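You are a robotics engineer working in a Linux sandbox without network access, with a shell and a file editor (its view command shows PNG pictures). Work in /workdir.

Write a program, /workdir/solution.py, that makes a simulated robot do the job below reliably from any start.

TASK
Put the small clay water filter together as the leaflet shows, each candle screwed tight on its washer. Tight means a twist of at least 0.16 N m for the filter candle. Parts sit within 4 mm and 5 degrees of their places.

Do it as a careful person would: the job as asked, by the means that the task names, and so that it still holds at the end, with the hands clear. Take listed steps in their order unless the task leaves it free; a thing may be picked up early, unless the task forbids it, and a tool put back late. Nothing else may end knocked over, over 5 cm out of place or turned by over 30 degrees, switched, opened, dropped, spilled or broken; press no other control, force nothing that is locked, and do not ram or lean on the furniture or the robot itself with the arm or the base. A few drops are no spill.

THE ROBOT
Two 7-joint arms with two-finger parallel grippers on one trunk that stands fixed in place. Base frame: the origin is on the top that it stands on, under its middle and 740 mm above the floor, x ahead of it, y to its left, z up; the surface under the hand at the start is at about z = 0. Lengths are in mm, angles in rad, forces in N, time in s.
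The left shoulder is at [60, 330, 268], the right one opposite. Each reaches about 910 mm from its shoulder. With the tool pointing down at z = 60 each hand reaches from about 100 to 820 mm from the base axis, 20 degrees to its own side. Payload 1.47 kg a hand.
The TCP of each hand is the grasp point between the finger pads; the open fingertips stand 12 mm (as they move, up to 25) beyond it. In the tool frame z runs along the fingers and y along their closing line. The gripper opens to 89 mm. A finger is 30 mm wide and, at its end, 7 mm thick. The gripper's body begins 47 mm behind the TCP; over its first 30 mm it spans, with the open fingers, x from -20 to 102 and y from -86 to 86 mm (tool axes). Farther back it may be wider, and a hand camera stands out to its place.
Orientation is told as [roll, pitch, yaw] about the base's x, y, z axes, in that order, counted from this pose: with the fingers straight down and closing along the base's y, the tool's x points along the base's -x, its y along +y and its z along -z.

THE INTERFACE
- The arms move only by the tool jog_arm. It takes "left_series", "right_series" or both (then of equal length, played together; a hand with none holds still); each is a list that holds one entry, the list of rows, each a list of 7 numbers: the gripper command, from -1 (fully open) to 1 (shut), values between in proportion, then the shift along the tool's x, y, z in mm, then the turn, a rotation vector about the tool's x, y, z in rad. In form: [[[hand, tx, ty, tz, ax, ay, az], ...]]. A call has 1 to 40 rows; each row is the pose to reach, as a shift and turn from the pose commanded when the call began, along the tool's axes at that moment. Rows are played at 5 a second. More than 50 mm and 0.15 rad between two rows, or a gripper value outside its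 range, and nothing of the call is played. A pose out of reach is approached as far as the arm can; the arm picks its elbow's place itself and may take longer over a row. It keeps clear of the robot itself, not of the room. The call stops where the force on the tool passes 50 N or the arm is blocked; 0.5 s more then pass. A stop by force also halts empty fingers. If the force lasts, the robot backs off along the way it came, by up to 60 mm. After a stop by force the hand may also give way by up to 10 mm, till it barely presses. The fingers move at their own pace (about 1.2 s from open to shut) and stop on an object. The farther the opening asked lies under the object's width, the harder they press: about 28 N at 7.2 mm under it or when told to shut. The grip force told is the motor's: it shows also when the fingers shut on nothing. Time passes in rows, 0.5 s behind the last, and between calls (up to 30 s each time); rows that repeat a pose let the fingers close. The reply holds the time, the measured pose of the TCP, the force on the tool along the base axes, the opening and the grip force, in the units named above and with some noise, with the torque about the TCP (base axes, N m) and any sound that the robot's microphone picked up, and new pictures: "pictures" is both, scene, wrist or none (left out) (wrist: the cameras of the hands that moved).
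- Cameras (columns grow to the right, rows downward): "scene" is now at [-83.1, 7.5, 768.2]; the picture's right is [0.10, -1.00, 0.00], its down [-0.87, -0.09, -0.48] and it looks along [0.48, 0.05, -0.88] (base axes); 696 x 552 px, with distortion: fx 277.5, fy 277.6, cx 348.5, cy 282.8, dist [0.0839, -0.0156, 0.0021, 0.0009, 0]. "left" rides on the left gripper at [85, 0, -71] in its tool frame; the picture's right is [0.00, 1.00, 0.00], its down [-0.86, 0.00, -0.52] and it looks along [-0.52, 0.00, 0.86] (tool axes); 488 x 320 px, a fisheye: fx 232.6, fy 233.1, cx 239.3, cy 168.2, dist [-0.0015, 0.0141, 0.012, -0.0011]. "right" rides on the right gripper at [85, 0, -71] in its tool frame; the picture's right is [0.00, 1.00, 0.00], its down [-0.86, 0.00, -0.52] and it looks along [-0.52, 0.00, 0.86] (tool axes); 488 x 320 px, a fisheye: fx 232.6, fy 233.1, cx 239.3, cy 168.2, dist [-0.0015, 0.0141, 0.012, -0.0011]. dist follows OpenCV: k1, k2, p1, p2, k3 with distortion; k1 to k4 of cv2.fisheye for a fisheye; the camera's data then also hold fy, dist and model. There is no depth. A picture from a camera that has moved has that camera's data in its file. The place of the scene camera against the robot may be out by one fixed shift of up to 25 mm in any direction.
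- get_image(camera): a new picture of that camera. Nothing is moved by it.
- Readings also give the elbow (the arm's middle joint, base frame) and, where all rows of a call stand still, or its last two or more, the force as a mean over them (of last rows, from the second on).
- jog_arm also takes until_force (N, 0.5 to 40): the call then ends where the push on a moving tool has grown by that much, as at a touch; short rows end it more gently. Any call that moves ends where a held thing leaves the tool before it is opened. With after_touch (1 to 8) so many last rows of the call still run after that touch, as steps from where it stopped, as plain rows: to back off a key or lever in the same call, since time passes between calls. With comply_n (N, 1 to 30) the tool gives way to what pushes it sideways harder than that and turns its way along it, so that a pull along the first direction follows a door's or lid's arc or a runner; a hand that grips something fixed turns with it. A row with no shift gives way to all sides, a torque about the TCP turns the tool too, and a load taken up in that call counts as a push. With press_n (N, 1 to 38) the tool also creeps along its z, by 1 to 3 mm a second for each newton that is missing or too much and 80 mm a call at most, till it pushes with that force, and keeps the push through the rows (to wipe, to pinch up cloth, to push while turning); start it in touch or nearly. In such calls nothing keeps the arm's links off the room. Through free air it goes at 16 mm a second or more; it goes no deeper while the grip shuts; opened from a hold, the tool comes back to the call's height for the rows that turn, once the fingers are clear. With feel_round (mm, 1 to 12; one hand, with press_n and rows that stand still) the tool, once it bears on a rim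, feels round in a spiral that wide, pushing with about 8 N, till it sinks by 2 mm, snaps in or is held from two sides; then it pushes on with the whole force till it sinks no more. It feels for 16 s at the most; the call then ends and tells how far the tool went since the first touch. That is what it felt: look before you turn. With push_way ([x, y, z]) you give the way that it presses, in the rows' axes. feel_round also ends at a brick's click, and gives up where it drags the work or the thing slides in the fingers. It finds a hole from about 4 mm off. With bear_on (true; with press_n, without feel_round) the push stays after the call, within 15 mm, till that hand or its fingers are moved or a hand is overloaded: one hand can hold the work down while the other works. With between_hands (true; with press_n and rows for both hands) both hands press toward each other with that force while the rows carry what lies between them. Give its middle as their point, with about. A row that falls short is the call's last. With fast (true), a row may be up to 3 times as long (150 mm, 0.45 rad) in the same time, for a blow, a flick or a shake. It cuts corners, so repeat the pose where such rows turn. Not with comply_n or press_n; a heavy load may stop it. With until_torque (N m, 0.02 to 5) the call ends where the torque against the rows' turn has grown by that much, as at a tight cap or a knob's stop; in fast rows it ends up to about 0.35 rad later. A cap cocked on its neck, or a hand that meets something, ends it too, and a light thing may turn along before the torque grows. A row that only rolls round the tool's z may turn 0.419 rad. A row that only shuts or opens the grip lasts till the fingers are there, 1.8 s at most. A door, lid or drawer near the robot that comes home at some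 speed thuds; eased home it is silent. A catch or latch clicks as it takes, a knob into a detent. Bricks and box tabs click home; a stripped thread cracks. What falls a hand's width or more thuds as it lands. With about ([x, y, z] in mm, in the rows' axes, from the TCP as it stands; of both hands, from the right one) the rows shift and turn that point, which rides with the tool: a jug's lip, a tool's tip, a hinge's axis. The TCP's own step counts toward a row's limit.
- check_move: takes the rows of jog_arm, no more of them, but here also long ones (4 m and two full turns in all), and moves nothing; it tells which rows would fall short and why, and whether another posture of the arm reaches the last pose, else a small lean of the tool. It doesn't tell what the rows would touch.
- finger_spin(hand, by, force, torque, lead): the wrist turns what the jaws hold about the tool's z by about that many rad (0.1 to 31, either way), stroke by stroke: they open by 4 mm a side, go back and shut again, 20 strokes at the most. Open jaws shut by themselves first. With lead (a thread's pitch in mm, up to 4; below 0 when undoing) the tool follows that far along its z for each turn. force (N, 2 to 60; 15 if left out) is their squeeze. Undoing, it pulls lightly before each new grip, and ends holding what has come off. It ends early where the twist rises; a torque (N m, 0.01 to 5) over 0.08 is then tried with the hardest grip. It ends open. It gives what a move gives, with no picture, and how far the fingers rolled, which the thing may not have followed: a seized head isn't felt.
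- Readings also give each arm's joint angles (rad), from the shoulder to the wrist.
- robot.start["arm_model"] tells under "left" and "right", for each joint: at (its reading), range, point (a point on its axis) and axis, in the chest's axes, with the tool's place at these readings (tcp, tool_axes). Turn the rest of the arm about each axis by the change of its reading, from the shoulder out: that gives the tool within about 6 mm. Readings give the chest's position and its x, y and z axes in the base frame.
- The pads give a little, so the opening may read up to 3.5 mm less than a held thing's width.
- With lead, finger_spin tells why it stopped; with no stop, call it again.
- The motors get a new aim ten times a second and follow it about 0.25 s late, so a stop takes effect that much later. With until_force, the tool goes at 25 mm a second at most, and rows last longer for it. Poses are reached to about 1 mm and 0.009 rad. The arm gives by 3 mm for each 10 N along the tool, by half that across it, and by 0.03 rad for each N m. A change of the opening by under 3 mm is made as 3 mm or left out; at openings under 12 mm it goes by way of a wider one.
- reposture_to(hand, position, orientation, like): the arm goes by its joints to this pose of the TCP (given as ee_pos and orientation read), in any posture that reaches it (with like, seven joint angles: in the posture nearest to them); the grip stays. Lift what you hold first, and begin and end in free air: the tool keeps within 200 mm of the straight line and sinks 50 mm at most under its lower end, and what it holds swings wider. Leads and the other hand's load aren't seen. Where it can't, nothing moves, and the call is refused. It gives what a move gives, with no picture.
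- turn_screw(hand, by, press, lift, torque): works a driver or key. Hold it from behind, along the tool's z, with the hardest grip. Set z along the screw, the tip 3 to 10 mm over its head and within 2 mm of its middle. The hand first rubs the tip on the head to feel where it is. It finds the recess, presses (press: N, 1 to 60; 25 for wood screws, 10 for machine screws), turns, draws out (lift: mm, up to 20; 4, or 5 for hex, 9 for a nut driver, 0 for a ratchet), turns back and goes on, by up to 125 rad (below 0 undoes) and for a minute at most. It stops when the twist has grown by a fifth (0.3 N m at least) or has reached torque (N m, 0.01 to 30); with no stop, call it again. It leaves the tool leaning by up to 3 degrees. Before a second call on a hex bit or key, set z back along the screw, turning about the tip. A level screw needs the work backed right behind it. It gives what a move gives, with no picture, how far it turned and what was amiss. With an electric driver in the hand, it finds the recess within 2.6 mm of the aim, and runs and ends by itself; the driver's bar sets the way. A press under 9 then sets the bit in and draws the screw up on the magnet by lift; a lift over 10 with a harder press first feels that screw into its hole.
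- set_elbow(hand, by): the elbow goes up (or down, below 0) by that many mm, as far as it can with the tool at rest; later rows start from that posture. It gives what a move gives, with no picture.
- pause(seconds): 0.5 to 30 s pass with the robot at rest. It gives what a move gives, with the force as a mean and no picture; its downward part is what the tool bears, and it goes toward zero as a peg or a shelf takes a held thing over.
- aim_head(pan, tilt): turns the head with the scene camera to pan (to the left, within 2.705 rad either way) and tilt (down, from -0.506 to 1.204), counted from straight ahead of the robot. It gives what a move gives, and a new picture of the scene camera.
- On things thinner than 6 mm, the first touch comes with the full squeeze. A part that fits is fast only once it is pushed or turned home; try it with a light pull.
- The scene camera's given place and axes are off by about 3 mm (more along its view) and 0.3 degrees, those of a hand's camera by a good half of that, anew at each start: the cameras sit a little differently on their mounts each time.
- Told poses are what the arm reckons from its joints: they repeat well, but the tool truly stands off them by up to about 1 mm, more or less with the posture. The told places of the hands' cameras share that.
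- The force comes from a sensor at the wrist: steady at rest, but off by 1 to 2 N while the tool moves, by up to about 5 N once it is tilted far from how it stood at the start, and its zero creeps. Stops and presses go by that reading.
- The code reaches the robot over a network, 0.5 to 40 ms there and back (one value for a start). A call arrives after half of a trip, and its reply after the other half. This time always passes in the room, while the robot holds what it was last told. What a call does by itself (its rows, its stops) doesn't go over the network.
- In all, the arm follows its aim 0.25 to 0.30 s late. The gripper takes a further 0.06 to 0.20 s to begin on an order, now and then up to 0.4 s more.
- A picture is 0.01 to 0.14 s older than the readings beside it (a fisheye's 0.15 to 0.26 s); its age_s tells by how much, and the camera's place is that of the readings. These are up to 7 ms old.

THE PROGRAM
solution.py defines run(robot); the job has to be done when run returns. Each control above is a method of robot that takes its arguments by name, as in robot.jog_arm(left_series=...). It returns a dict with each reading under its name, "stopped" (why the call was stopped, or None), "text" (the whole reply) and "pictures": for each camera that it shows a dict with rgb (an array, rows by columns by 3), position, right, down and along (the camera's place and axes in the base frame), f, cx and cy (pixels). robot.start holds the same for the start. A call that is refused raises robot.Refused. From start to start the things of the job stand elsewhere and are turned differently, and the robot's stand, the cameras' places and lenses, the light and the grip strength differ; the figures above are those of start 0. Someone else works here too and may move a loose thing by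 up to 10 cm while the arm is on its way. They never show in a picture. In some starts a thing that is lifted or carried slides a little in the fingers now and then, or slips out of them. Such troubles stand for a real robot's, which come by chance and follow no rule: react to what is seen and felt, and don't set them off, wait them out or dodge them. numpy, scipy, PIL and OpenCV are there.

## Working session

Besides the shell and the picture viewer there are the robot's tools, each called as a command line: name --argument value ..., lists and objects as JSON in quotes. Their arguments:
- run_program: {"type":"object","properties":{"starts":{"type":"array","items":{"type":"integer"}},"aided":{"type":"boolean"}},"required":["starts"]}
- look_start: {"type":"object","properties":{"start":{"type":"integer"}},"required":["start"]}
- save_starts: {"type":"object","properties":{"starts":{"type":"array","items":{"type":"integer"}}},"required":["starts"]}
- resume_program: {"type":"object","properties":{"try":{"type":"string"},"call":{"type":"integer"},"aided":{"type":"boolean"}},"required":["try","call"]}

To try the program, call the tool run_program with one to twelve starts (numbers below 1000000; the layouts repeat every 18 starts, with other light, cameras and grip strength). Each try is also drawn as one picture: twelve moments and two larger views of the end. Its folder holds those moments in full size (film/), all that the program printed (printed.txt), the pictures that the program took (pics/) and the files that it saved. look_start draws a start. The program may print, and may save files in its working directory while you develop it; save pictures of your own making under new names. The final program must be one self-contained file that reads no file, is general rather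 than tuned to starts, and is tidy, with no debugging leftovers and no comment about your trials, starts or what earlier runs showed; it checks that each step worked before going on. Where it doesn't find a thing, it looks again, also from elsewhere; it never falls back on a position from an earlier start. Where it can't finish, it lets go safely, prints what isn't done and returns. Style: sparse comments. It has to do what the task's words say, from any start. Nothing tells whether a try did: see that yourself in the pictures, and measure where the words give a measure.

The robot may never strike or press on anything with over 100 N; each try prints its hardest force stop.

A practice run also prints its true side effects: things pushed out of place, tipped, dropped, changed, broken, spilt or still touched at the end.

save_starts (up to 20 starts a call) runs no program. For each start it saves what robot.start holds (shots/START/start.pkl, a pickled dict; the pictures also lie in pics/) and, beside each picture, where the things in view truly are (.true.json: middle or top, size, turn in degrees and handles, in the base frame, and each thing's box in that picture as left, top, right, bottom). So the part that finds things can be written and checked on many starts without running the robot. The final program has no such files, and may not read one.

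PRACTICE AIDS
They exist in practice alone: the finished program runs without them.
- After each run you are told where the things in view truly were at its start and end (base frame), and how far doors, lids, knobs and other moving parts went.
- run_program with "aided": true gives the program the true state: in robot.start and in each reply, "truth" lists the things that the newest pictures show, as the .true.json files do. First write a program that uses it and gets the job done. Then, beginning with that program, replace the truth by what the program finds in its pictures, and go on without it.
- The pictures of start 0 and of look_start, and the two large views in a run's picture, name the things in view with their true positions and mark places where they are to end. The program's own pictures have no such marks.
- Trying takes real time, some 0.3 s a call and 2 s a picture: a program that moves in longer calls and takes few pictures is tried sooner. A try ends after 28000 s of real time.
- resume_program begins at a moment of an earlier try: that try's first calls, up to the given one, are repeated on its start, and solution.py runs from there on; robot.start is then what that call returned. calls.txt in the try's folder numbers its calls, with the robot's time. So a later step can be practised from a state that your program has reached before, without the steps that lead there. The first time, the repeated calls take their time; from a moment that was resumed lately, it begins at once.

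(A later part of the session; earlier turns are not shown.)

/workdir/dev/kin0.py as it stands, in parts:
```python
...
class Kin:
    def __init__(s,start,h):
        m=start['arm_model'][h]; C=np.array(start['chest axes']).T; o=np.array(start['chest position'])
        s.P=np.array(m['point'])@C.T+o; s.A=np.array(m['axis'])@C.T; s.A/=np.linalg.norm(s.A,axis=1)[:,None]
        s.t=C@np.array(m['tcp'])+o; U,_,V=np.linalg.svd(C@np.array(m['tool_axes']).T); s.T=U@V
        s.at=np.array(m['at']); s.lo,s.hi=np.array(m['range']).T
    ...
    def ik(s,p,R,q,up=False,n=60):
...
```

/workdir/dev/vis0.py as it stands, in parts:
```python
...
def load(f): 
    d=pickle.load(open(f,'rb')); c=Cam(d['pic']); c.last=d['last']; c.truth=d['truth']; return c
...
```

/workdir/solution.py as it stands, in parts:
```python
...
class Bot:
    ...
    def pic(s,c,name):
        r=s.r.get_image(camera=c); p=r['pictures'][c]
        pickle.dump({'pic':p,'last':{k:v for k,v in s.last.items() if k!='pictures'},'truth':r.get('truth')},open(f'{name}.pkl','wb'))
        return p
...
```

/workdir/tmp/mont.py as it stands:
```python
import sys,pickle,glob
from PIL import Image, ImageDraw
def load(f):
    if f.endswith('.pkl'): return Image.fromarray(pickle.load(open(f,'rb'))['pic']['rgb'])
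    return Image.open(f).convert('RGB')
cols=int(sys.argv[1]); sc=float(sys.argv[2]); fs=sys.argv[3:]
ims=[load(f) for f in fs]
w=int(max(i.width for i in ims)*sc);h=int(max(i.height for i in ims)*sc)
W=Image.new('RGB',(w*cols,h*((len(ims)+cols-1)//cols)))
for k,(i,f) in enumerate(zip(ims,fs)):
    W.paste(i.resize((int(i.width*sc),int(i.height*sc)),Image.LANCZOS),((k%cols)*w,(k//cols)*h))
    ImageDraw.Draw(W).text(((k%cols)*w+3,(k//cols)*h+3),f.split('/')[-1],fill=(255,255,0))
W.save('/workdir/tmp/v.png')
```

```bash
cd /workdir; cat $(ls -d runs/* | tail -1)/printed.txt | cut -c1-900
```

```text
[ 0.365 -0.369  0.     1.972  0.     1.539 -0.682] True
left 3.0 [399.8, 200.0, 380.2] [  0.   -0.2 120.2] F [0.0, 0.2, -0.1] M [-0.03, 0.01, 0.0] w 88.8 0.1 q [0.38, -0.367, -0.01, 1.969, -0.007, 1.543, -0.672] None
time_s: 3.0 1.1174612045288086
[ 0.088 -0.46  -0.     2.131  0.     1.471  0.088] True
right 6.6 [399.9, -300.2, 350.1] [ -0.1  -0.2 179.8] F [0.0, 0.2, -0.1] M [-0.02, 0.01, -0.01] w 88.8 0.1 q [0.087, -0.459, -0.002, 2.129, 0.002, 1.473, 0.089] None
time_s: 6.6 1.235145092010498
left 9.6 [620.2, 398.4, 250.4] [  0.    0.2 149.9] F [0.0, 0.1, -0.1] M [0.0, 0.0, 0.01] w 88.8 0.0 q [0.106, 0.316, -0.272, 1.585, 0.091, 1.25, -0.707] None
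   pred [ 0.114  0.319 -0.284  1.582  0.093  1.253 -0.709] True fk err [0.042 0.111 0.09 ] pos err [ 0.2 -1.6  0.4]
left 13.3 [620.4, 400.7, 249.2] [   0.     0.2 -119.9] F [0.0, -0.1, 0.0] M [0.02, 0.0, 0.0] w 88.8 0.0 q [0.246, 0.335, -0.445, 1.585, 0.148, 1.253, 0.827] None
   pred [ 0.265  0.338 -0.467  1.582  0.158  1.259  0.82 ] True fk err [-0.178  0.4    0.074] pos err [ 0.4  0.7 -0.8]
left 15.2 [700.6, 500.1, 199.6] [   0.2   24.7 -160. ] F [-0.4, 0.6, -0.2] M [-0.07, -0.07, -0.03] w 88.8 0.0 q [0.038, 0.422, -0.328, 1.752, 0.164, 0.562, -0.005] None
   pred [ 0.047  0.418 -0.335  1.762  0.161  0.553 -0.002] True fk err [0.278 0.299 0.213] pos err [ 0.6  0.1 -0.4]
left 18.6 [449.4, 199.6, 299.5] [-0.2 -0.1 90.2] F [0.5, 0.4, 0.0] M [-0.06, 0.04, 0.01] w 88.8 0.1 q [0.307, -0.232, 0.014, 2.08, 0.0, 1.292, -1.246] None
   pred [ 0.315 -0.229  0.006  2.075  0.001  1.295 -1.25 ] True fk err [ 0.224  0.86  -0.016] pos err [-0.6 -0.4 -0.5]
left 20.8 [449.9, 199.6, 300.2] [-0.3  0.1 29.9] F [0.1, 0.1, -0.2] M [-0.01, 0.01, 0.0] w 88.8 0.0 q [0.414, -0.232, -0.082, 2.077, -0.016, 1.293, -2.283] None
   pred [ 0.412 -0.23  -0.081  2.075 -0.019  1.295 -2.279] True fk err [-0.098 -0.586  0.144] pos err [-0.1 -0.4  0.2]
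left 24.1 [450.2, 200.5, 299.8] [ -0.1  -0.2 140.1] F [-0.1, -0.2, 0.7] M [0.03, -0.02, 0.0] w 88.8 0.1 q [0.215, -0.229, 0.096, 2.073, 0.019, 1.299, -0.393] None
   pred [ 0.222 -0.23   0.089  2.076  0.021  1.295 -0.395] True fk err [-0.187  0.026  0.438] pos err [ 0.2  0.5 -0.2]
left 26.9 [450.7, 200.5, 299.3] [ -0.1  -0.3 139.9] F [0.0, 0.1, -0.2] M [-0.01, -0.01, 0.0] w 88.8 0.0 q [0.216, -0.227, 0.096, 2.072, 0.019, 1.299, -0.396] None
   pred [ 0.215 -0.23   0.095  2.076  0.023  1.296 -0.396] True fk err [-0.505 -0.467  0.546] pos err [ 0.7  0.5 -0.7]
left 27.6 [450.1, 199.3, 300.3] [  0.2   0.2 139.9] F [-0.1, 0.1, 0.0] M [-0.01, -0.01, 0.01] w 88.8 0.0 q [0.216, -0.232, 0.094, 2.075, 0.026, 1.295, -0.398] None
   pred [ 0.216 -0.229  0.095  2.075  0.022  1.295 -0.396] True fk err [-0.065  0.065  0.636] pos err [-0.2 -0.7  0.3]
left 28.4 [450.7, 200.9, 300.3] [  0.2   0.2 139.9] F [-0.2, 0.0, 0.1] M [-0.01, -0.04, 0.0] w 88.8 0.0 q [0.215, -0.23, 0.091, 2.075, 0.026, 1.295, -0.401] None
   pred [ 0.215 -0.228  0.095  2.074  0.022  1.295 -0.396] True fk err [-0.087  0.003 -0.152] pos err [0.1 0.9 0.3]
left 29.2 [450.7, 199.4, 300.1] [ -0.1  -0.3 139.9] F [0.0, 0.2, 0.0] M [-0.02, 0.0, 0.0] w 88.8 0.1 q [0.216, -0.225, 0.096, 2.068, 0.019, 1.3, -0.394] None
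   pred [ 0.216 -0.227  0.094  2.072  0.022  1.295 -0.396] True fk err [0.321 0.335 0.556] pos err [-0.3 -0.6  0.1]
left 29.9 [451.7, 199.7, 299.9] [  0.2   0.2 140.4] F [-0.3, 0.1, 0.0] M [-0.02, -0.05, 0.01] w 88.8 0.1 q [0.215, -0.227, 0.094, 2.072, 0.026, 1.293, -0.391] None
   pred [ 0.215 -0.224  0.094  2.069  0.022  1.295 -0.397] True fk err [-0.155 -0.391  0.422] pos err [-0.3 -0.3 -0.1]
left 30.7 [450.1, 200.7, 299.8] [ -0.3  -0.1 139.7] F [0.0, 0.0, 0.0] M [0.01, 0.0, 0.01] w 88.8 0.1 q [0.216, -0.23, 0.096, 2.075, 0.017, 1.295, -0.398] None
   pred [ 0.216 -0.23   0.095  2.076  0.022  1.296 -0.396] True fk err [ 0.324 -0.261  0.299] pos err [ 0.1  0.7 -0.2]
left 31.4 [450.8, 199.3, 299.9] [  0.    0.3 140.2] F [0.0, 0.1, -0.2] M [-0.02, -0.01, 0.01] w 88.8 0.2 q [0.216, -0.232, 0.094, 2.079, 0.024, 1.29, -0.393] None
   pred [ 0.216 -0.23   0.095  2.076  0.022  1.296 -0.396] True fk err [-0.457  0.469 -0.291] pos err [ 0.8 -0.7 -0.1]
every row is in reach
{'stopped': None, 'text': 'left hand would fall short: row 1 (row 1: the arm is stretched; short by 238.0 mm and 0.0 rad; no clear posture reaches the last pose from here)', 'left hand would fall short': 'row 1 (row 1: the arm is stretched; short by 238.0 mm and 0.0 rad; no clear posture reaches the last pose from here)', 'truth': [{'name': 'candle plate', 'centre': [435.0, -170.0, 27.0], 'size': [168.0, 168.0, 30.0], 'yaw': 90.0, 'tilt': 0, 'foot_top_z': [12.0, 42.0]}, {'name': 'rubber washer', 'centre': [620.0, -242.0, 21.0], 'size': [36.0, 34.0, 4.0], 'yaw': 90.0, 'tilt': 0, 'foot_top_z': [19.0, 23.0]}, {'name': 'rubber washer', 'centre': [620.0, -186.0, 21.0], 'size': [36.0, 34.0, 4.0], 'yaw': 90.0, 'tilt': 0, 'foot_top_z': [19.0, 23.0]}, {'name': 'rubber washer', 'centre': [620.0, -130.0, 21.0], 'size':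 [36.0, 34.0, 4.0], 'yaw': 90.0, 'tilt': 0, 'foot_top_z': [19.0, 23.0]}, {'name':
{'stopped': None, 'time_s': 31.4, 'left_ee_pos': [450.8, 199.3, 299.9], 'left_orientation': [0.0, 0.005, 2.447], 'left_contact_force': [0.0, 0.1, -0.2], 'left_moment': [-0.02, -0.01, 0.01], 'left_gripper_width': 88.8, 'left_grasp_force': 0.2, 'left_joint angles': [0.216, -0.232, 0.094, 2.079, 0.024, 1.29, -0.393], 'left_elbow': [43.2, 329.1, 564.9], 'right_ee_pos': [399.9, -300.0, 350.0], 'right_orientation': [-0.002, -0.003, 3.14], 'right_contact_force': [0.0, 0.1, 0.0], 'right_moment': [-0.01, 0.0, 0.0], 'right_gripper_width': 88.8, 'right_grasp_force': 0.0, 'right_joint angles': [0.089, -0.459, -0.002, 2.129, 0.002, 1.475, 0.089], 'right_elbow': [-22.0, -337.2, 554.0], "left joints allow a turn about the tool's z of": [2.793, -3.491], 'chest position': [-0.1, 0.1, 268.1], 'chest axes': [[1.0, 0.0, 0.0], [0.0, 1.0, 0.0], [0.0, 0.0, 1.0]], 'head pan, tilt': [0.298, 0.944], 'truth': [{'n
```

```bash
cd /workdir; cat > dev/base.py <<'E'
import numpy as np, cv2, pickle, time
from scipy.spatial.transform import Rotation as Rot
np.set_printoptions(precision=2,suppress=True,linewidth=200)
R0=np.diag([-1.,1,-1])
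def rpy2R(o): return Rot.from_euler('xyz',o).as_matrix()@R0
def R2rpy(R): return Rot.from_matrix(R@R0).as_euler('xyz')
def Rdown(yaw,pitch=0,roll=0): return rpy2R(np.radians([roll,pitch,yaw]))
def W(w): return float(np.clip(1-2*w/88.9,-1,1))
class Bot:
    def __init__(s,robot):
        s.r=robot; s.last=robot.start; s.cmd={h:s.pose(h) for h in('left','right')}
        s.g={h:(1 if s.last[h+'_grasp_force']>3 else W(s.last[h+'_gripper_width'])) for h in s.cmd}
        s.K={h:Kin(robot.start,h) for h in s.cmd} if 'arm_model' in robot.start else None
    def pose(s,h): return np.array(s.last[h+'_ee_pos']),rpy2R(s.last[h+'_orientation'])
    def rows(s,h,p,R,g=None,v=45,w=0.14):
        p0,Ra=s.cmd[h]; R=Ra if R is None else R; p=p0 if p is None else np.array(p,float)
        d=Ra.T@(p-p0); rv=Rot.from_matrix(Ra.T@R).as_rotvec()
        n=max(1,int(np.ceil(max(np.linalg.norm(d)/v,np.linalg.norm(rv)/w))))
        if g is not None: s.g[h]=g
        s.cmd[h]=(p,R)
        return [[s.g[h],*map(float,d*i/n),*map(float,rv*i/n)] for i in range(1,n+1)]
    def move(s,h,p,R=None,g=None,v=45,w=0.14,hold=0,**k):
        rows=s.rows(h,p,R,g,v,w); rows+= [rows[-1]]*hold
        s.last=s.r.jog_arm(**{h+'_series':[rows]},**k)
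        if s.last['stopped'] or 'press_n' in k or 'comply_n' in k: s.cmd[h]=s.pose(h)
        s.show(h); return s.last
    def by(s,h,d,**k): return s.move(h,s.cmd[h][0]+np.array(d,float),**k)
    def grip(s,h,w,hold=0): return s.move(h,None,g=W(w),hold=hold)
    def post(s,h,p,R):
        sg=1 if h=='right' else -1; p=np.array(p,float)
        az=np.arctan2(p[1]+sg*330,p[0]-60)
        yaw=np.arctan2(R[1,0],R[0,0])
        q,ok=s.K[h].ik(p,R,[sg*az,-0.2,0,1.9,0,1.4,-sg*((yaw-az+np.pi)%(2*np.pi)-np.pi)],up=True)
        s.last=s.r.reposture_to(hand=h,position=list(p),orientation=list(R2rpy(R)),like=list(q)); s.cmd[h]=(p,R); s.show(h)
    def call(s,name,h,**k):
        s.last=getattr(s.r,name)(hand=h,**k); s.cmd[h]=s.pose(h); s.show(h); return s.last
    def show(s,h):
        L=s.last
        ex={k:v for k,v in L.items() if k not in('text','pictures','truth','stopped','time_s','chest position','chest axes','head pan, tilt') and not k.startswith(('left_','right_','left j','right j'))}
        print(h[0],L['time_s'],L[h+'_ee_pos'],np.round(np.degrees(L[h+'_orientation']),1),'F',L.get(h+'_mean force',L[h+'_contact_force']),'M',L[h+'_moment'],'w',L[h+'_gripper_width'],L[h+'_grasp_force'],L['stopped'] or '',ex or '')
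    def pic(s,c,name):
        r=s.r.get_image(camera=c); p=r['pictures'][c]; s.truth=r.get('truth')
        pickle.dump({'pic':p,'last':{k:v for k,v in s.last.items() if k!='pictures'},'truth':r.get('truth')},open(f'{name}.pkl','wb'))
        return p
    def tr(s,*names):
        for t in s.truth:
            if any(n in t['name'] for n in names): print('   T',t['name'],t['centre'],t['yaw'],t['tilt'],t['foot_top_z'])
CAM=np.array([85.,0,-71]); CAL=np.array([-0.517,0,0.856])
def view(b,h,target,dist,yaw,pitch,name,roll=0):
    R=Rdown(yaw,pitch,roll)
    p=np.array(target,float)-R@(CAM+CAL*dist+np.array([0.856,0,0.517])*dist*0.15)
    b.move(h,p,R,hold=2); b.pic(h,name)
E
cat dev/base.py dev/kin0.py > solution.py; cat >> solution.py <<'E'
def run(robot):
    b=Bot(robot)
    b.post('right',[400,-250,350],Rdown(180))
    b.post('left',[400,300,380],Rdown(-90))
    b.move('right',[435,-252,100],g=W(28))
    b.move('right',[435,-252,65],hold=2); b.pic('right','p0')
    b.move('right',[435,-252,40],until_force=3,v=3)
    b.by('right',[0,0,2.5],hold=2)
    b.grip('right',0,hold=3); b.pic('right','p1')
    b.by('right',[0,0,60],hold=4); b.pic('right','p2'); b.tr('plate')
    b.move('right',[435,-200,330],hold=4); b.pic('right','p3'); b.tr('plate')
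    view(b,'left',[435,-118,310],220,-90,-55,'p4')
    view(b,'left',[435,-118,310],220,-90,-72,'p5')
    b.move('left',[450,300,400],Rdown(-90))
    b.move('right',[455,88,230],hold=2); b.pic('right','p6')
    b.move('right',[455,88,200],hold=2); b.pic('right','p7')
    b.move('right',[455,88,170],until_force=3,v=3); b.pic('right','p8'); b.tr('plate','lower')
    b.grip('right',22,hold=3); b.pic('right','p9'); b.tr('plate','lower')
    b.by('right',[0,0,60],hold=2); b.pic('right','p10'); b.tr('plate','lower')
E
```

```text
(no output)
```

run_program --starts '[17]' --aided true

```text
start 17: the program ran to its end; ended at 37 s after 28 calls; force stops 0; side effects: filter candle1 broken; picture: runs/005_start17/film.png
truly, at the start (base frame, mm): candle plate middle [435.0, -170.0, 27.0], turned 90.0 degrees; rubber washer middle [620.0, -242.0, 21.0], turned 90.0 degrees; rubber washer middle [620.0, -186.0, 21.0], turned 90.0 degrees; rubber washer middle [620.0, -130.0, 21.0], turned 90.0 degrees; sealing ring middle [575.0, -15.0, 23.0], turned 90.0 degrees; upper clay pot middle [435.0, 510.0, 71.0], turned 90.0 degrees; clay lid middle [575.0, 355.0, 35.0], turned 90.0 degrees; filter candle middle [640.0, 565.0, 34.0], turned -136.0 degrees; filter candle middle [567.0, 608.0, 34.0], turned -49.0 degrees; filter candle middle [411.0, 314.0, 34.0], turned -31.0 degrees; lower clay pot middle [486.0, 170.0, 85.0], turned 90.0 degrees; filter leaflet middle [221.0, 441.0, 133.0], turned 91.0 degrees; filter board middle [505.0, 170.0, 10.0], turned 90.0 degrees
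truly, at the end (base frame, mm): candle plate middle [457.0, 170.0, 164.0], turned 90.0 degrees; rubber washer middle [620.0, -242.0, 21.0], turned 90.0 degrees; rubber washer middle [620.0, -186.0, 21.0], turned 90.0 degrees; rubber washer middle [620.0, -130.0, 21.0], turned 90.0 degrees; sealing ring middle [575.0, -15.0, 23.0], turned 90.0 degrees; upper clay pot middle [435.0, 510.0, 71.0], turned 90.0 degrees; clay lid middle [575.0, 355.0, 35.0], turned 90.0 degrees; filter candle middle [639.0, 564.0, 34.0], turned -136.0 degrees; filter candle middle [410.0, 315.0, 34.0], turned -31.0 degrees; lower clay pot middle [486.0, 170.0, 85.0], turned 90.0 degrees; filter board middle [505.0, 170.0, 10.0], turned 90.0 degrees; filter leaflet middle [221.0, 441.0, 133.0], turned 91.0 degrees
0.2, -0.1, 0.8] M [0.01, 0.04, 0.01] w 28.1 0.0 stopped in row 8 (right hand): the force on the tool changed by as much as was asked; the commanded pose now lies on the row's line, as far along as the tool got {'stopped in row 8 (right hand)': "the force on the tool changed by as much as was asked; the commanded pose now lies on the row's line, as far along as the tool got"}
r 15.5 [434.9, -252.4, 51.0] [   0.     0.  -179.8] F [-0.02, -0.08, -0.14] M [0.04, 0.0, 0.0] w 28.1 0.0  
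r 17.5 [434.9, -252.3, 51.0] [   0.     0.  -179.9] F [0.12, 0.02, -0.12] M [0.02, 0.01, -0.01] w 4.8 25.9  {'heard': 'crash'}
r 19.2 [434.9, -252.3, 111.0] [   0.2    0.  -179.8] F [-0.28, -0.07, -1.3] M [-0.09, -0.02, 0.0] w 4.8 26.7  
   T candle plate [435.0, -171.0, 86.0] 90.0 1 [70.0, 102.0]
r 21.8 [435.3, -199.9, 329.9] [   0.2    0.  -179.8] F [-0.13, -0.02, -1.13] M [-0.1, 0.01, -0.01] w 4.8 26.9  
   T candle plate [435.0, -119.0, 305.0] 90.0 1 [289.0, 321.0]
l 24.2 [435.5, -7.9, 385.0] [  0.2 -54.5 -89.9] F [0.51, -0.71, 0.28] M [0.0, 0.01, -0.01] w 88.8 0.1  
l 25.7 [435.6, 10.6, 349.6] [ -0.4 -71.6 -89.7] F [-0.12, -0.12, 0.08] M [0.03, -0.02, 0.02] w 88.8 0.1  
l 28.1 [450.7, 301.2, 399.8] [ -0.1   0.  -89.6] F [0.0, 0.1, 0.3] M [0.02, 0.0, 0.0] w 88.8 0.0  
r 30.4 [456.6, 88.3, 229.9] [  -0.1    0.1 -180. ] F [0.28, 0.56, -1.6] M [-0.1, -0.01, -0.01] w 4.8 26.5  
r 31.6 [456.4, 87.8, 199.6] [   0.     0.1 -180. ] F [0.09, 0.2, -1.85] M [-0.11, -0.02, 0.0] w 4.8 26.6  
r 33.4 [456.7, 88.0, 187.9] [  -0.2    0.1 -180. ] F [0.0, 0.1, 0.3] M [0.0, 0.01, 0.01] w 4.8 26.8 stopped in row 7 (right hand): the force on the tool changed by as much as was asked; the commanded pose now lies on the row's line, as far along as the tool got {'stopped in row 7 (right hand)': "the force on the tool changed by as much as was asked; the commanded pose now lies on the row's line, as far along as the tool got"}
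   T candle plate [457.0, 170.0, 164.0] 90.0 0 [149.0, 179.0]
   T lower clay pot [486.0, 170.0, 85.0] 90.0 0 [12.0, 157.0]
r 35.2 [456.7, 88.0, 187.8] [  -0.2    0.1 -180. ] F [-0.07, 0.03, 0.07] M [0.01, -0.02, 0.0] w 22.1 0.0  
   T candle plate [457.0, 170.0, 164.0] 90.0 0 [149.0, 179.0]
   T lower clay pot [486.0, 170.0, 85.0] 90.0 0 [12.0, 157.0]
r 36.6 [456.1, 88.2, 248.2] [  -0.2    0.1 -180. ] F [-0.25, -0.21, 0.1] M [0.0, -0.01, 0.01] w 22.1 0.0  
   T candle plate [457.0, 170.0, 164.0] 90.0 0 [149.0, 179.0]
   T lower clay pot [486.0, 170.0, 85.0] 90.0 0 [12.0, 157.0]
```

```bash
cd /workdir; cd $(ls -d runs/* | tail -1); cat printed.txt | cut -c1-400; python3 ../../tmp/mont.py 3 1.35 p1.pkl p2.pkl p4.pkl p5.pkl p7.pkl p10.pkl
```

```text
r 3.8 [400.2, -250.3, 350.3] [   0.     0.1 -180. ] F [0.0, 0.0, -0.2] M [0.01, 0.0, 0.0] w 88.8 0.1  
l 9.4 [400.4, 300.0, 379.7] [  0.    0.2 -89.9] F [-0.1, 0.1, -0.2] M [-0.03, -0.02, 0.01] w 88.8 0.1  
r 11.1 [434.9, -252.2, 99.6] [   0.    -0.2 -179.8] F [-0.2, 0.2, 0.2] M [-0.03, -0.04, 0.0] w 28.1 0.0  
r 12.3 [434.6, -252.2, 65.3] [   0.     0.  -179.9] F [0.35, -0.09, -0.54] M [0.02, -0.01, 0.01] w 28.1 0.0  
r 14.4 [434.8, -252.4, 48.6] [   0.     0.  -179.8] F [-0.2, -0.1, 0.8] M [0.01, 0.04, 0.01] w 28.1 0.0 stopped in row 8 (right hand): the force on the tool changed by as much as was asked; the commanded pose now lies on the row's line, as far along as the tool got {'stopped in row 8 (right hand)': "the force on the tool changed by as much as was asked; the commanded pose now lies on the row's lin
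r 15.5 [434.9, -252.4, 51.0] [   0.     0.  -179.8] F [-0.02, -0.08, -0.14] M [0.04, 0.0, 0.0] w 28.1 0.0  
r 17.5 [434.9, -252.3, 51.0] [   0.     0.  -179.9] F [0.12, 0.02, -0.12] M [0.02, 0.01, -0.01] w 4.8 25.9  {'heard': 'crash'}
r 19.2 [434.9, -252.3, 111.0] [   0.2    0.  -179.8] F [-0.28, -0.07, -1.3] M [-0.09, -0.02, 0.0] w 4.8 26.7  
   T candle plate [435.0, -171.0, 86.0] 90.0 1 [70.0, 102.0]
r 21.8 [435.3, -199.9, 329.9] [   0.2    0.  -179.8] F [-0.13, -0.02, -1.13] M [-0.1, 0.01, -0.01] w 4.8 26.9  
   T candle plate [435.0, -119.0, 305.0] 90.0 1 [289.0, 321.0]
l 24.2 [435.5, -7.9, 385.0] [  0.2 -54.5 -89.9] F [0.51, -0.71, 0.28] M [0.0, 0.01, -0.01] w 88.8 0.1  
l 25.7 [435.6, 10.6, 349.6] [ -0.4 -71.6 -89.7] F [-0.12, -0.12, 0.08] M [0.03, -0.02, 0.02] w 88.8 0.1  
l 28.1 [450.7, 301.2, 399.8] [ -0.1   0.  -89.6] F [0.0, 0.1, 0.3] M [0.02, 0.0, 0.0] w 88.8 0.0  
r 30.4 [456.6, 88.3, 229.9] [  -0.1    0.1 -180. ] F [0.28, 0.56, -1.6] M [-0.1, -0.01, -0.01] w 4.8 26.5  
r 31.6 [456.4, 87.8, 199.6] [   0.     0.1 -180. ] F [0.09, 0.2, -1.85] M [-0.11, -0.02, 0.0] w 4.8 26.6  
r 33.4 [456.7, 88.0, 187.9] [  -0.2    0.1 -180. ] F [0.0, 0.1, 0.3] M [0.0, 0.01, 0.01] w 4.8 26.8 stopped in row 7 (right hand): the force on the tool changed by as much as was asked; the commanded pose now lies on the row's line, as far along as the tool got {'stopped in row 7 (right hand)': "the force on the tool changed by as much as was asked; the commanded pose now lies on the row's line, a
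   T candle plate [457.0, 170.0, 164.0] 90.0 0 [149.0, 179.0]
   T lower clay pot [486.0, 170.0, 85.0] 90.0 0 [12.0, 157.0]
r 35.2 [456.7, 88.0, 187.8] [  -0.2    0.1 -180. ] F [-0.07, 0.03, 0.07] M [0.01, -0.02, 0.0] w 22.1 0.0  
   T candle plate [457.0, 170.0, 164.0] 90.0 0 [149.0, 179.0]
   T lower clay pot [486.0, 170.0, 85.0] 90.0 0 [12.0, 157.0]
r 36.6 [456.1, 88.2, 248.2] [  -0.2    0.1 -180. ] F [-0.25, -0.21, 0.1] M [0.0, -0.01, 0.01] w 22.1 0.0  
   T candle plate [457.0, 170.0, 164.0] 90.0 0 [149.0, 179.0]
   T lower clay pot [486.0, 170.0, 85.0] 90.0 0 [12.0, 157.0]
```

View /workdir/tmp/v.png

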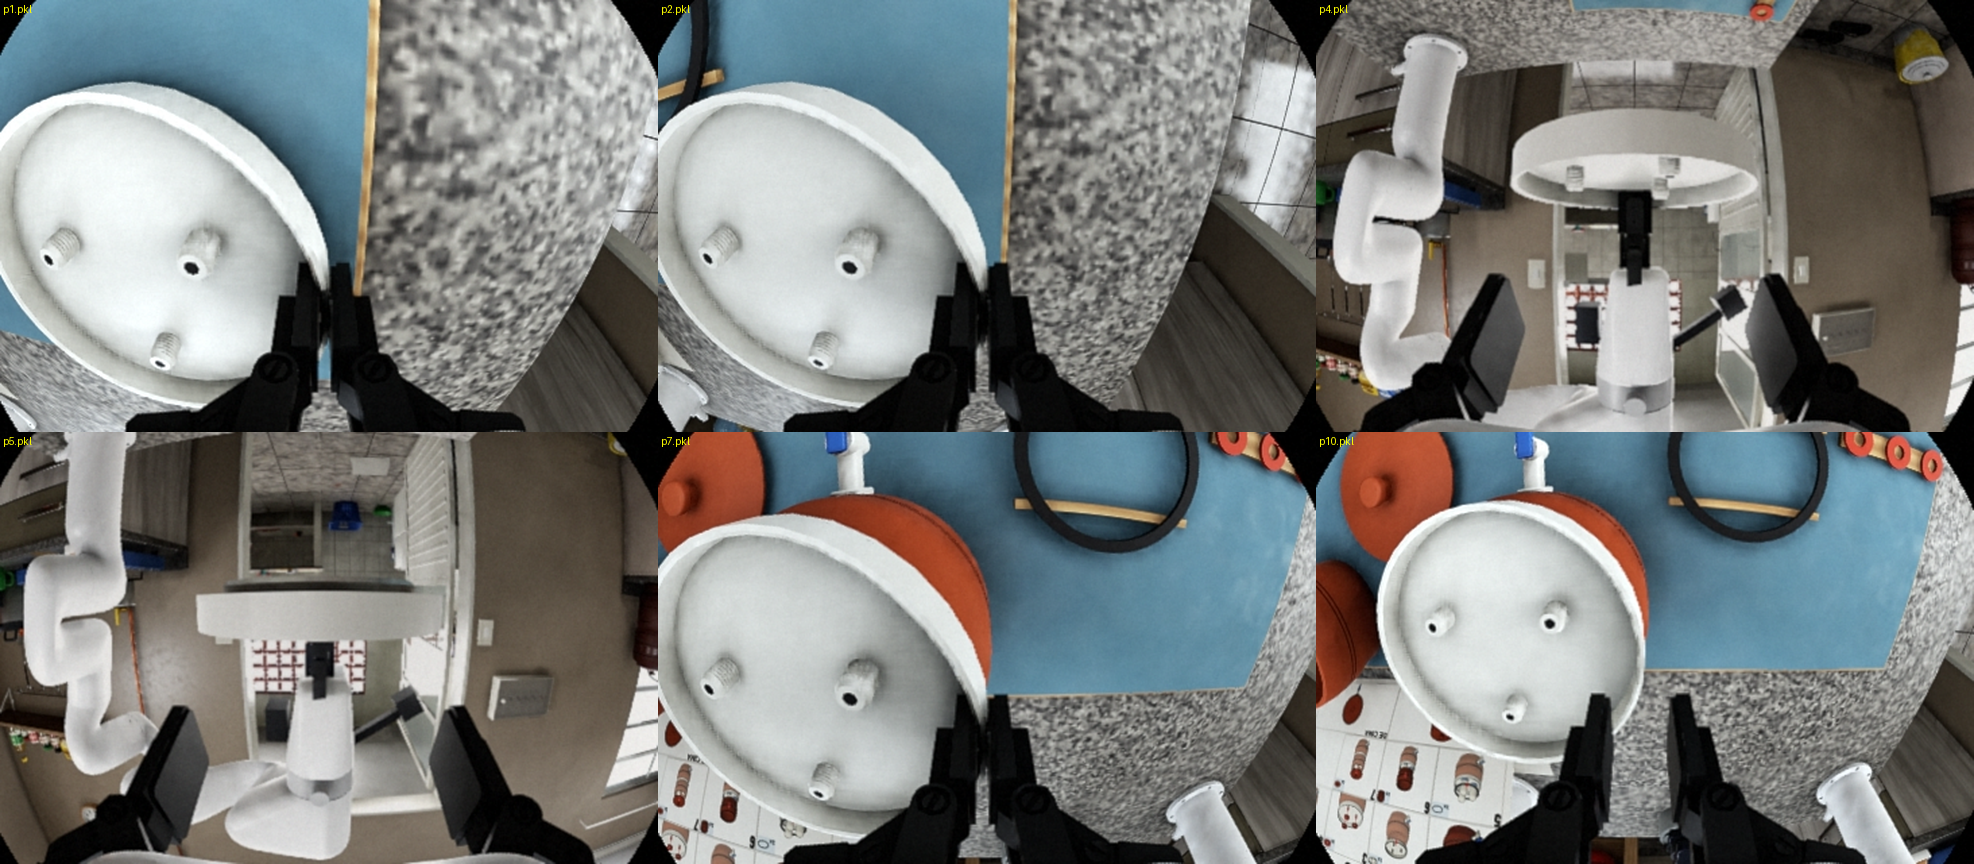

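```bash
cd /workdir; cd $(ls -d runs/* | tail -1); ls film; python3 - <<'E'
import pickle
for n in ['p0','p1','p2','p3','p4']:
    d=pickle.load(open(n+'.pkl','rb'))
    print(n,d['last']['time_s'],[(t['centre'],t['yaw']) for t in d['truth'] if 'filter candle' in t['name']])
E
python3 - <<'E'
from PIL import Image,ImageDraw
import glob
fs=sorted(glob.glob('film/*'))[:8]
W=Image.new('RGB',(480*4,480*2))
for i,f in enumerate(fs):
    im=Image.open(f);print(im.size);W.paste(im.crop((130,170,330,370)).resize((480,480),Image.LANCZOS),(i%4*480,i//4*480));ImageDraw.Draw(W).text((i%4*480+3,i//4*480+3),f,fill='yellow')
W.save('/workdir/tmp/v.png')
E
```

```text
00_0s.png
01_9s.png
02_9s.png
03_14s.png
04_14s.png
05_22s.png
06_22s.png
07_28s.png
08_28s.png
09_33s.png
10_33s.png
11_37s.png
p0 12.3 [([640.0, 565.0, 34.0], -136.0), ([567.0, 608.0, 34.0], -49.0), ([411.0, 314.0, 34.0], -31.0)]
p1 17.5 [([639.0, 564.0, 34.0], -136.0), ([8448.0, -7410.0, -60762.0], -23.0), ([410.0, 315.0, 34.0], -31.0)]
p2 19.2 [([639.0, 564.0, 34.0], -136.0), ([8448.0, -7410.0, -60762.0], -23.0), ([410.0, 315.0, 34.0], -31.0)]
p3 21.8 [([639.0, 564.0, 34.0], -136.0), ([8448.0, -7410.0, -60762.0], -23.0), ([410.0, 315.0, 34.0], -31.0)]
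p4 24.2 [([639.0, 564.0, 34.0], -136.0), ([8448.0, -7410.0, -60762.0], -23.0), ([410.0, 315.0, 34.0], -31.0)]
(640, 400)
(640, 400)
(640, 400)
(640, 400)
(640, 400)
(640, 400)
(640, 400)
(640, 400)
```

View /workdir/tmp/v.png

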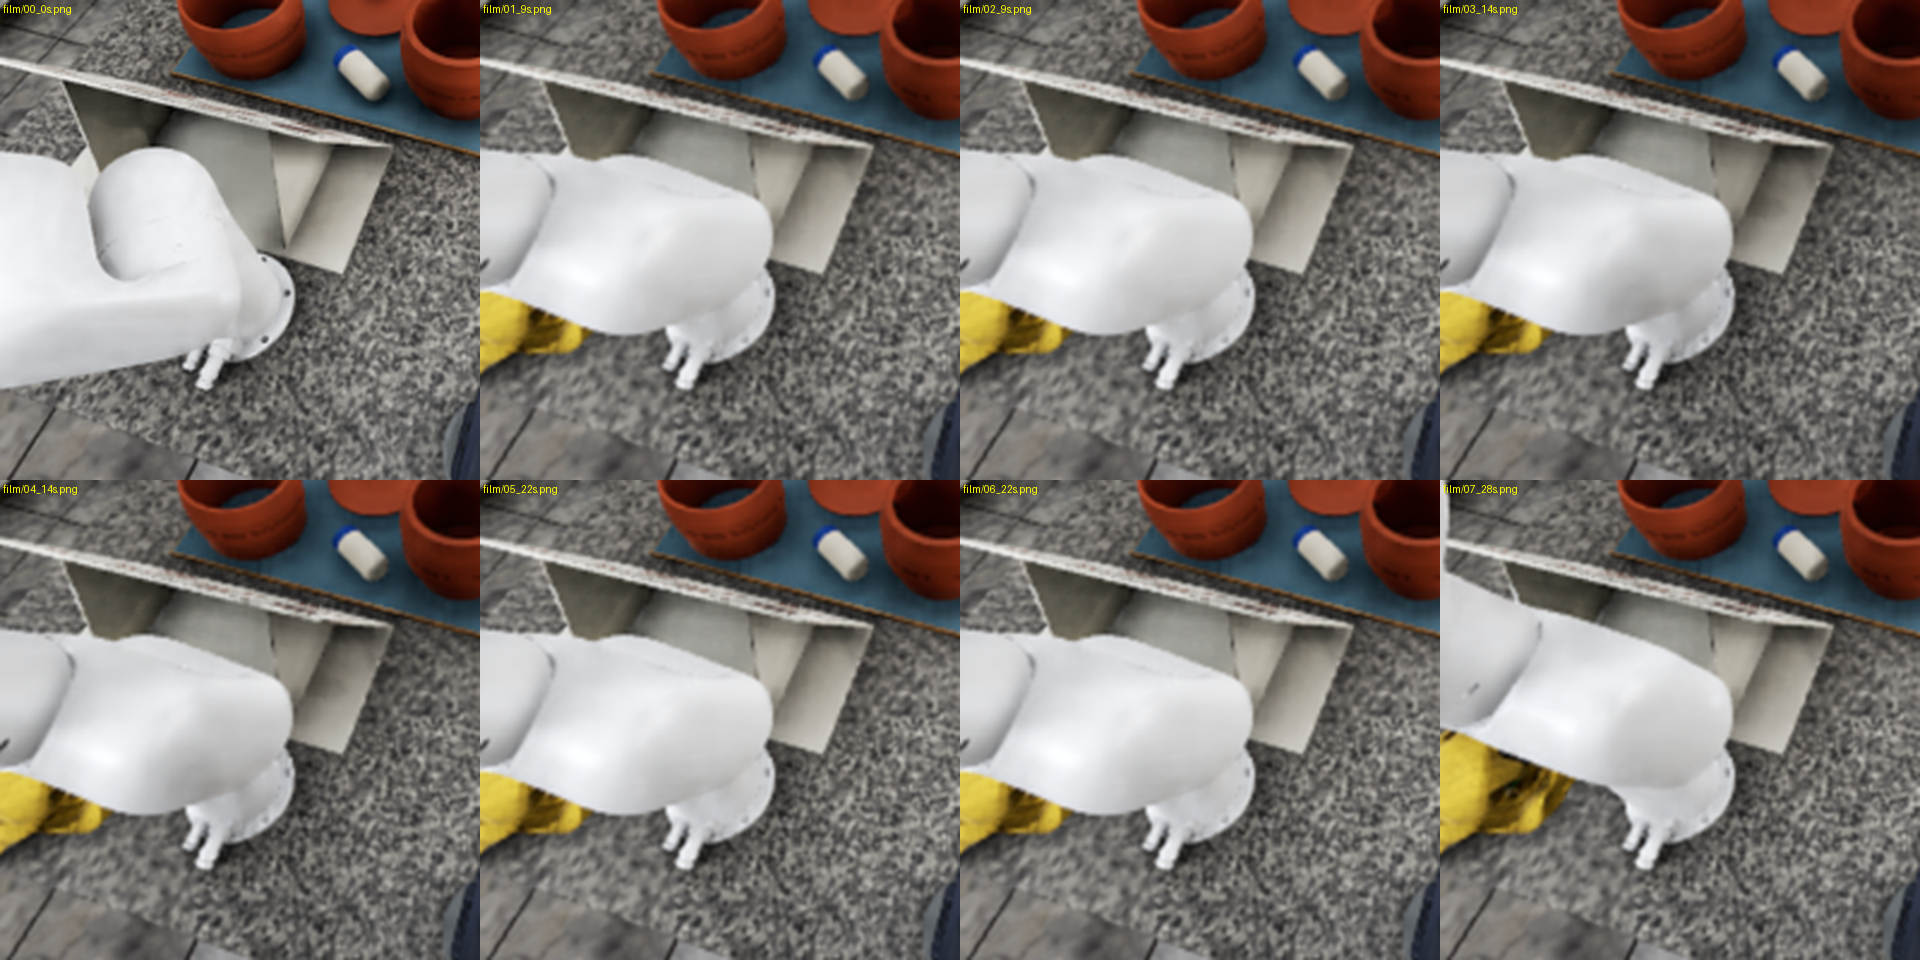

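```bash
cd /workdir; python3 - <<'E'
import re
s=open('dev/base.py').read()
s=s.replace("not k.startswith(('left_','right_','left j','right j'))","not k.startswith(('left_','right_','left j','right j','stopped'))").replace("L['stopped'] or ''","(L['stopped'] or '')[:110]")
open('dev/base.py','w').write(s)
E
cat dev/base.py dev/kin0.py > solution.py; cat >> solution.py <<'E'
def run(robot):
    b=Bot(robot)
    def c(n=1):
        for i in range(n):
            r=robot.pause(seconds=0.5)
            print('    ',r['time_s'],[(t['centre'],t['yaw'],t['tilt']) for t in r['truth'] if 'filter candle' in t['name'] or 'board' in t['name']],r.get('heard',''))
    b.post('right',[400,-250,350],Rdown(180))
    b.post('left',[400,300,380],Rdown(-90))
    b.move('right',[435,-252,100],g=W(28));c()
    b.move('right',[435,-252,65],hold=2);c(3)
    b.move('right',[435,-252,51],hold=2);c(4)
    b.grip('right',0);c(6)
    b.by('right',[0,0,30]);c(6)
E
```

```text
(no output)
```

run_program --starts '[17]' --aided true

```text
start 17: the program ran to its end; ended at 36 s after 27 calls; force stops 0; side effects: filter candle1 broken; filter plate is still touched; picture: runs/006_start17/film.png
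truly, at the start (base frame, mm): candle plate middle [435.0, -170.0, 27.0], turned 90.0 degrees; rubber washer middle [620.0, -242.0, 21.0], turned 90.0 degrees; rubber washer middle [620.0, -186.0, 21.0], turned 90.0 degrees; rubber washer middle [620.0, -130.0, 21.0], turned 90.0 degrees; sealing ring middle [575.0, -15.0, 23.0], turned 90.0 degrees; upper clay pot middle [435.0, 510.0, 71.0], turned 90.0 degrees; clay lid middle [575.0, 355.0, 35.0], turned 90.0 degrees; filter candle middle [640.0, 565.0, 34.0], turned -136.0 degrees; filter candle middle [567.0, 608.0, 34.0], turned -49.0 degrees; filter candle middle [411.0, 314.0, 34.0], turned -31.0 degrees; lower clay pot middle [486.0, 170.0, 85.0], turned 90.0 degrees; filter leaflet middle [221.0, 441.0, 133.0], turned 91.0 degrees; filter board middle [505.0, 170.0, 10.0], turned 90.0 degrees
truly, at the end (base frame, mm): candle plate middle [435.0, -171.0, 56.0], turned 90.0 degrees; rubber washer middle [620.0, -242.0, 21.0], turned 90.0 degrees; rubber washer middle [620.0, -186.0, 21.0], turned 90.0 degrees; rubber washer middle [620.0, -130.0, 21.0], turned 90.0 degrees; sealing ring middle [575.0, -15.0, 23.0], turned 90.0 degrees; upper clay pot middle [435.0, 510.0, 71.0], turned 90.0 degrees; clay lid middle [575.0, 355.0, 35.0], turned 90.0 degrees; filter candle middle [639.0, 564.0, 34.0], turned -136.0 degrees; filter candle middle [8445.0, -7408.0, -60757.0], turned -8.0 degrees; filter candle middle [410.0, 315.0, 34.0], turned -31.0 degrees; lower clay pot middle [486.0, 170.0, 85.0], turned 90.0 degrees; filter leaflet middle [221.0, 441.0, 133.0], turned 91.0 degrees; filter board middle [505.0, 170.0, 10.0], turned 90.0 degrees
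.0, 90), ([411.0, 314.0, 34.0], -31.0, 90), ([505.0, 170.0, 10.0], 90.0, 0)] 
     20.5 [([640.0, 565.0, 34.0], -136.0, 90), ([567.0, 608.0, 34.0], -49.0, 90), ([411.0, 314.0, 34.0], -31.0, 90), ([505.0, 170.0, 10.0], 90.0, 0)] 
     21.5 [([640.0, 565.0, 34.0], -136.0, 90), ([567.0, 608.0, 34.0], -49.0, 90), ([411.0, 314.0, 34.0], -31.0, 90), ([505.0, 170.0, 10.0], 90.0, 0)] 
r 23.1 [434.7, -252.4, 51.0] [   0.    -0.1 -180. ] F [0.06, -0.03, -0.01] M [0.02, 0.02, -0.01] w 4.8 26.3  
     24.1 [([639.0, 564.0, 34.0], -136.0, 90), ([8445.0, -7408.0, -60757.0], -8.0, 112), ([410.0, 315.0, 34.0], -31.0, 90), ([505.0, 170.0, 10.0], 90.0, 0)] crash
     25.1 [([639.0, 564.0, 34.0], -136.0, 90), ([8445.0, -7408.0, -60757.0], -8.0, 112), ([410.0, 315.0, 34.0], -31.0, 90), ([505.0, 170.0, 10.0], 90.0, 0)] 
     26.1 [([639.0, 564.0, 34.0], -136.0, 90), ([8445.0, -7408.0, -60757.0], -8.0, 112), ([410.0, 315.0, 34.0], -31.0, 90), ([505.0, 170.0, 10.0], 90.0, 0)] 
     27.1 [([639.0, 564.0, 34.0], -136.0, 90), ([8445.0, -7408.0, -60757.0], -8.0, 112), ([410.0, 315.0, 34.0], -31.0, 90), ([505.0, 170.0, 10.0], 90.0, 0)] 
     28.1 [([639.0, 564.0, 34.0], -136.0, 90), ([8445.0, -7408.0, -60757.0], -8.0, 112), ([410.0, 315.0, 34.0], -31.0, 90), ([505.0, 170.0, 10.0], 90.0, 0)] 
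     29.1 [([639.0, 564.0, 34.0], -136.0, 90), ([8445.0, -7408.0, -60757.0], -8.0, 112), ([410.0, 315.0, 34.0], -31.0, 90), ([505.0, 170.0, 10.0], 90.0, 0)] 
r 29.9 [434.8, -252.4, 80.9] [   0.2   -0.1 -179.9] F [-0.3, -0.1, -1.8] M [-0.09, -0.03, 0.01] w 4.8 26.4  
     30.9 [([639.0, 564.0, 34.0], -136.0, 90), ([8445.0, -7408.0, -60757.0], -8.0, 112), ([410.0, 315.0, 34.0], -31.0, 90), ([505.0, 170.0, 10.0], 90.0, 0)] 
     31.9 [([639.0, 564.0, 34.0], -136.0, 90), ([8445.0, -7408.0, -60757.0], -8.0, 112), ([410.0, 315.0, 34.0], -31.0, 90), ([505.0, 170.0, 10.0], 90.0, 0)] 
     32.9 [([639.0, 564.0, 34.0], -136.0, 90), ([8445.0, -7408.0, -60757.0], -8.0, 112), ([410.0, 315.0, 34.0], -31.0, 90), ([505.0, 170.0, 10.0], 90.0, 0)] 
     33.9 [([639.0, 564.0, 34.0], -136.0, 90), ([8445.0, -7408.0, -60757.0], -8.0, 112), ([410.0, 315.0, 34.0], -31.0, 90), ([505.0, 170.0, 10.0], 90.0, 0)] 
     34.9 [([639.0, 564.0, 34.0], -136.0, 90), ([8445.0, -7408.0, -60757.0], -8.0, 112), ([410.0, 315.0, 34.0], -31.0, 90), ([505.0, 170.0, 10.0], 90.0, 0)] 
     35.9 [([639.0, 564.0, 34.0], -136.0, 90), ([8445.0, -7408.0, -60757.0], -8.0, 112), ([410.0, 315.0, 34.0], -31.0, 90), ([505.0, 170.0, 10.0], 90.0, 0)]
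```

```bash
cd /workdir; cd $(ls -d runs/* | tail -1); cat printed.txt | cut -c1-300
```

```text
r 3.8 [400.1, -250.3, 350.2] [  0.    0.  179.9] F [0.0, 0.2, -0.1] M [-0.02, 0.0, 0.0] w 88.8 0.1  
l 9.4 [400.4, 300.0, 379.9] [  0.   -0.2 -90.2] F [0.1, -0.1, 0.0] M [0.02, 0.01, 0.01] w 88.8 0.1  
r 11.1 [435.0, -252.2, 99.4] [   0.    -0.3 -180. ] F [-0.1, 0.1, 0.1] M [0.0, -0.02, 0.02] w 28.1 0.0  
     12.2 [([640.0, 565.0, 34.0], -136.0, 90), ([567.0, 608.0, 34.0], -49.0, 90), ([411.0, 314.0, 34.0], -31.0, 90), ([505.0, 170.0, 10.0], 90.0, 0)] 
r 13.3 [434.4, -252.1, 64.9] [   0.    0. -180.] F [0.39, 0.0, -0.54] M [0.01, -0.02, 0.0] w 28.1 0.0  
     14.3 [([640.0, 565.0, 34.0], -136.0, 90), ([567.0, 608.0, 34.0], -49.0, 90), ([411.0, 314.0, 34.0], -31.0, 90), ([505.0, 170.0, 10.0], 90.0, 0)] 
     15.3 [([640.0, 565.0, 34.0], -136.0, 90), ([567.0, 608.0, 34.0], -49.0, 90), ([411.0, 314.0, 34.0], -31.0, 90), ([505.0, 170.0, 10.0], 90.0, 0)] 
     16.3 [([640.0, 565.0, 34.0], -136.0, 90), ([567.0, 608.0, 34.0], -49.0, 90), ([411.0, 314.0, 34.0], -31.0, 90), ([505.0, 170.0, 10.0], 90.0, 0)] 
r 17.5 [434.7, -252.4, 51.0] [   0.    -0.1 -180. ] F [0.18, -0.14, -0.2] M [0.02, -0.02, 0.0] w 28.1 0.0  
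     18.5 [([640.0, 565.0, 34.0], -136.0, 90), ([567.0, 608.0, 34.0], -49.0, 90), ([411.0, 314.0, 34.0], -31.0, 90), ([505.0, 170.0, 10.0], 90.0, 0)] 
     19.5 [([640.0, 565.0, 34.0], -136.0, 90), ([567.0, 608.0, 34.0], -49.0, 90), ([411.0, 314.0, 34.0], -31.0, 90), ([505.0, 170.0, 10.0], 90.0, 0)] 
     20.5 [([640.0, 565.0, 34.0], -136.0, 90), ([567.0, 608.0, 34.0], -49.0, 90), ([411.0, 314.0, 34.0], -31.0, 90), ([505.0, 170.0, 10.0], 90.0, 0)] 
     21.5 [([640.0, 565.0, 34.0], -136.0, 90), ([567.0, 608.0, 34.0], -49.0, 90), ([411.0, 314.0, 34.0], -31.0, 90), ([505.0, 170.0, 10.0], 90.0, 0)] 
r 23.1 [434.7, -252.4, 51.0] [   0.    -0.1 -180. ] F [0.06, -0.03, -0.01] M [0.02, 0.02, -0.01] w 4.8 26.3  
     24.1 [([639.0, 564.0, 34.0], -136.0, 90), ([8445.0, -7408.0, -60757.0], -8.0, 112), ([410.0, 315.0, 34.0], -31.0, 90), ([505.0, 170.0, 10.0], 90.0, 0)] crash
     25.1 [([639.0, 564.0, 34.0], -136.0, 90), ([8445.0, -7408.0, -60757.0], -8.0, 112), ([410.0, 315.0, 34.0], -31.0, 90), ([505.0, 170.0, 10.0], 90.0, 0)] 
     26.1 [([639.0, 564.0, 34.0], -136.0, 90), ([8445.0, -7408.0, -60757.0], -8.0, 112), ([410.0, 315.0, 34.0], -31.0, 90), ([505.0, 170.0, 10.0], 90.0, 0)] 
     27.1 [([639.0, 564.0, 34.0], -136.0, 90), ([8445.0, -7408.0, -60757.0], -8.0, 112), ([410.0, 315.0, 34.0], -31.0, 90), ([505.0, 170.0, 10.0], 90.0, 0)] 
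     28.1 [([639.0, 564.0, 34.0], -136.0, 90), ([8445.0, -7408.0, -60757.0], -8.0, 112), ([410.0, 315.0, 34.0], -31.0, 90), ([505.0, 170.0, 10.0], 90.0, 0)] 
     29.1 [([639.0, 564.0, 34.0], -136.0, 90), ([8445.0, -7408.0, -60757.0], -8.0, 112), ([410.0, 315.0, 34.0], -31.0, 90), ([505.0, 170.0, 10.0], 90.0, 0)] 
r 29.9 [434.8, -252.4, 80.9] [   0.2   -0.1 -179.9] F [-0.3, -0.1, -1.8] M [-0.09, -0.03, 0.01] w 4.8 26.4  
     30.9 [([639.0, 564.0, 34.0], -136.0, 90), ([8445.0, -7408.0, -60757.0], -8.0, 112), ([410.0, 315.0, 34.0], -31.0, 90), ([505.0, 170.0, 10.0], 90.0, 0)] 
     31.9 [([639.0, 564.0, 34.0], -136.0, 90), ([8445.0, -7408.0, -60757.0], -8.0, 112), ([410.0, 315.0, 34.0], -31.0, 90), ([505.0, 170.0, 10.0], 90.0, 0)] 
     32.9 [([639.0, 564.0, 34.0], -136.0, 90), ([8445.0, -7408.0, -60757.0], -8.0, 112), ([410.0, 315.0, 34.0], -31.0, 90), ([505.0, 170.0, 10.0], 90.0, 0)] 
     33.9 [([639.0, 564.0, 34.0], -136.0, 90), ([8445.0, -7408.0, -60757.0], -8.0, 112), ([410.0, 315.0, 34.0], -31.0, 90), ([505.0, 170.0, 10.0], 90.0, 0)] 
     34.9 [([639.0, 564.0, 34.0], -136.0, 90), ([8445.0, -7408.0, -60757.0], -8.0, 112), ([410.0, 315.0, 34.0], -31.0, 90), ([505.0, 170.0, 10.0], 90.0, 0)] 
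     35.9 [([639.0, 564.0, 34.0], -136.0, 90), ([8445.0, -7408.0, -60757.0], -8.0, 112), ([410.0, 315.0, 34.0], -31.0, 90), ([505.0, 170.0, 10.0], 90.0, 0)] 
```

```bash
cd /workdir; cat dev/base.py dev/kin0.py > solution.py; cat >> solution.py <<'E'
def run(robot):
    b=Bot(robot); b.show=lambda h:0
    T={t['name']:t for t in robot.start['truth']}
    c=np.array(T['candle plate']['centre'][:2]); A=c[0]<200
    d=np.array([.707,.707]) if A else np.array([0,-1.]); R=Rdown(135 if A else 180)
    b.post('right',[350,-300,350],R)
    b.post('left',[300,520,450],Rdown(240))
    robot.get_image(camera='scene')
    def cc():
        r=robot.pause(seconds=2)
        print(' ',[(*map(int,t['centre']),int(t['yaw']),t['tilt']) for t in r['truth'] if 'filter candle' in t['name'] or 'upper' in t['name']],r.get('heard',''))
    cc()
    g=c+82*d
    b.move('right',[*g,200],g=W(28))
    b.move('right',[*g,51],v=20)
    b.grip('right',0);cc()
    b.grip('right',28);robot.pause(seconds=6);cc()
    b.by('right',[0,0,60])
E
```

```text
(no output)
```

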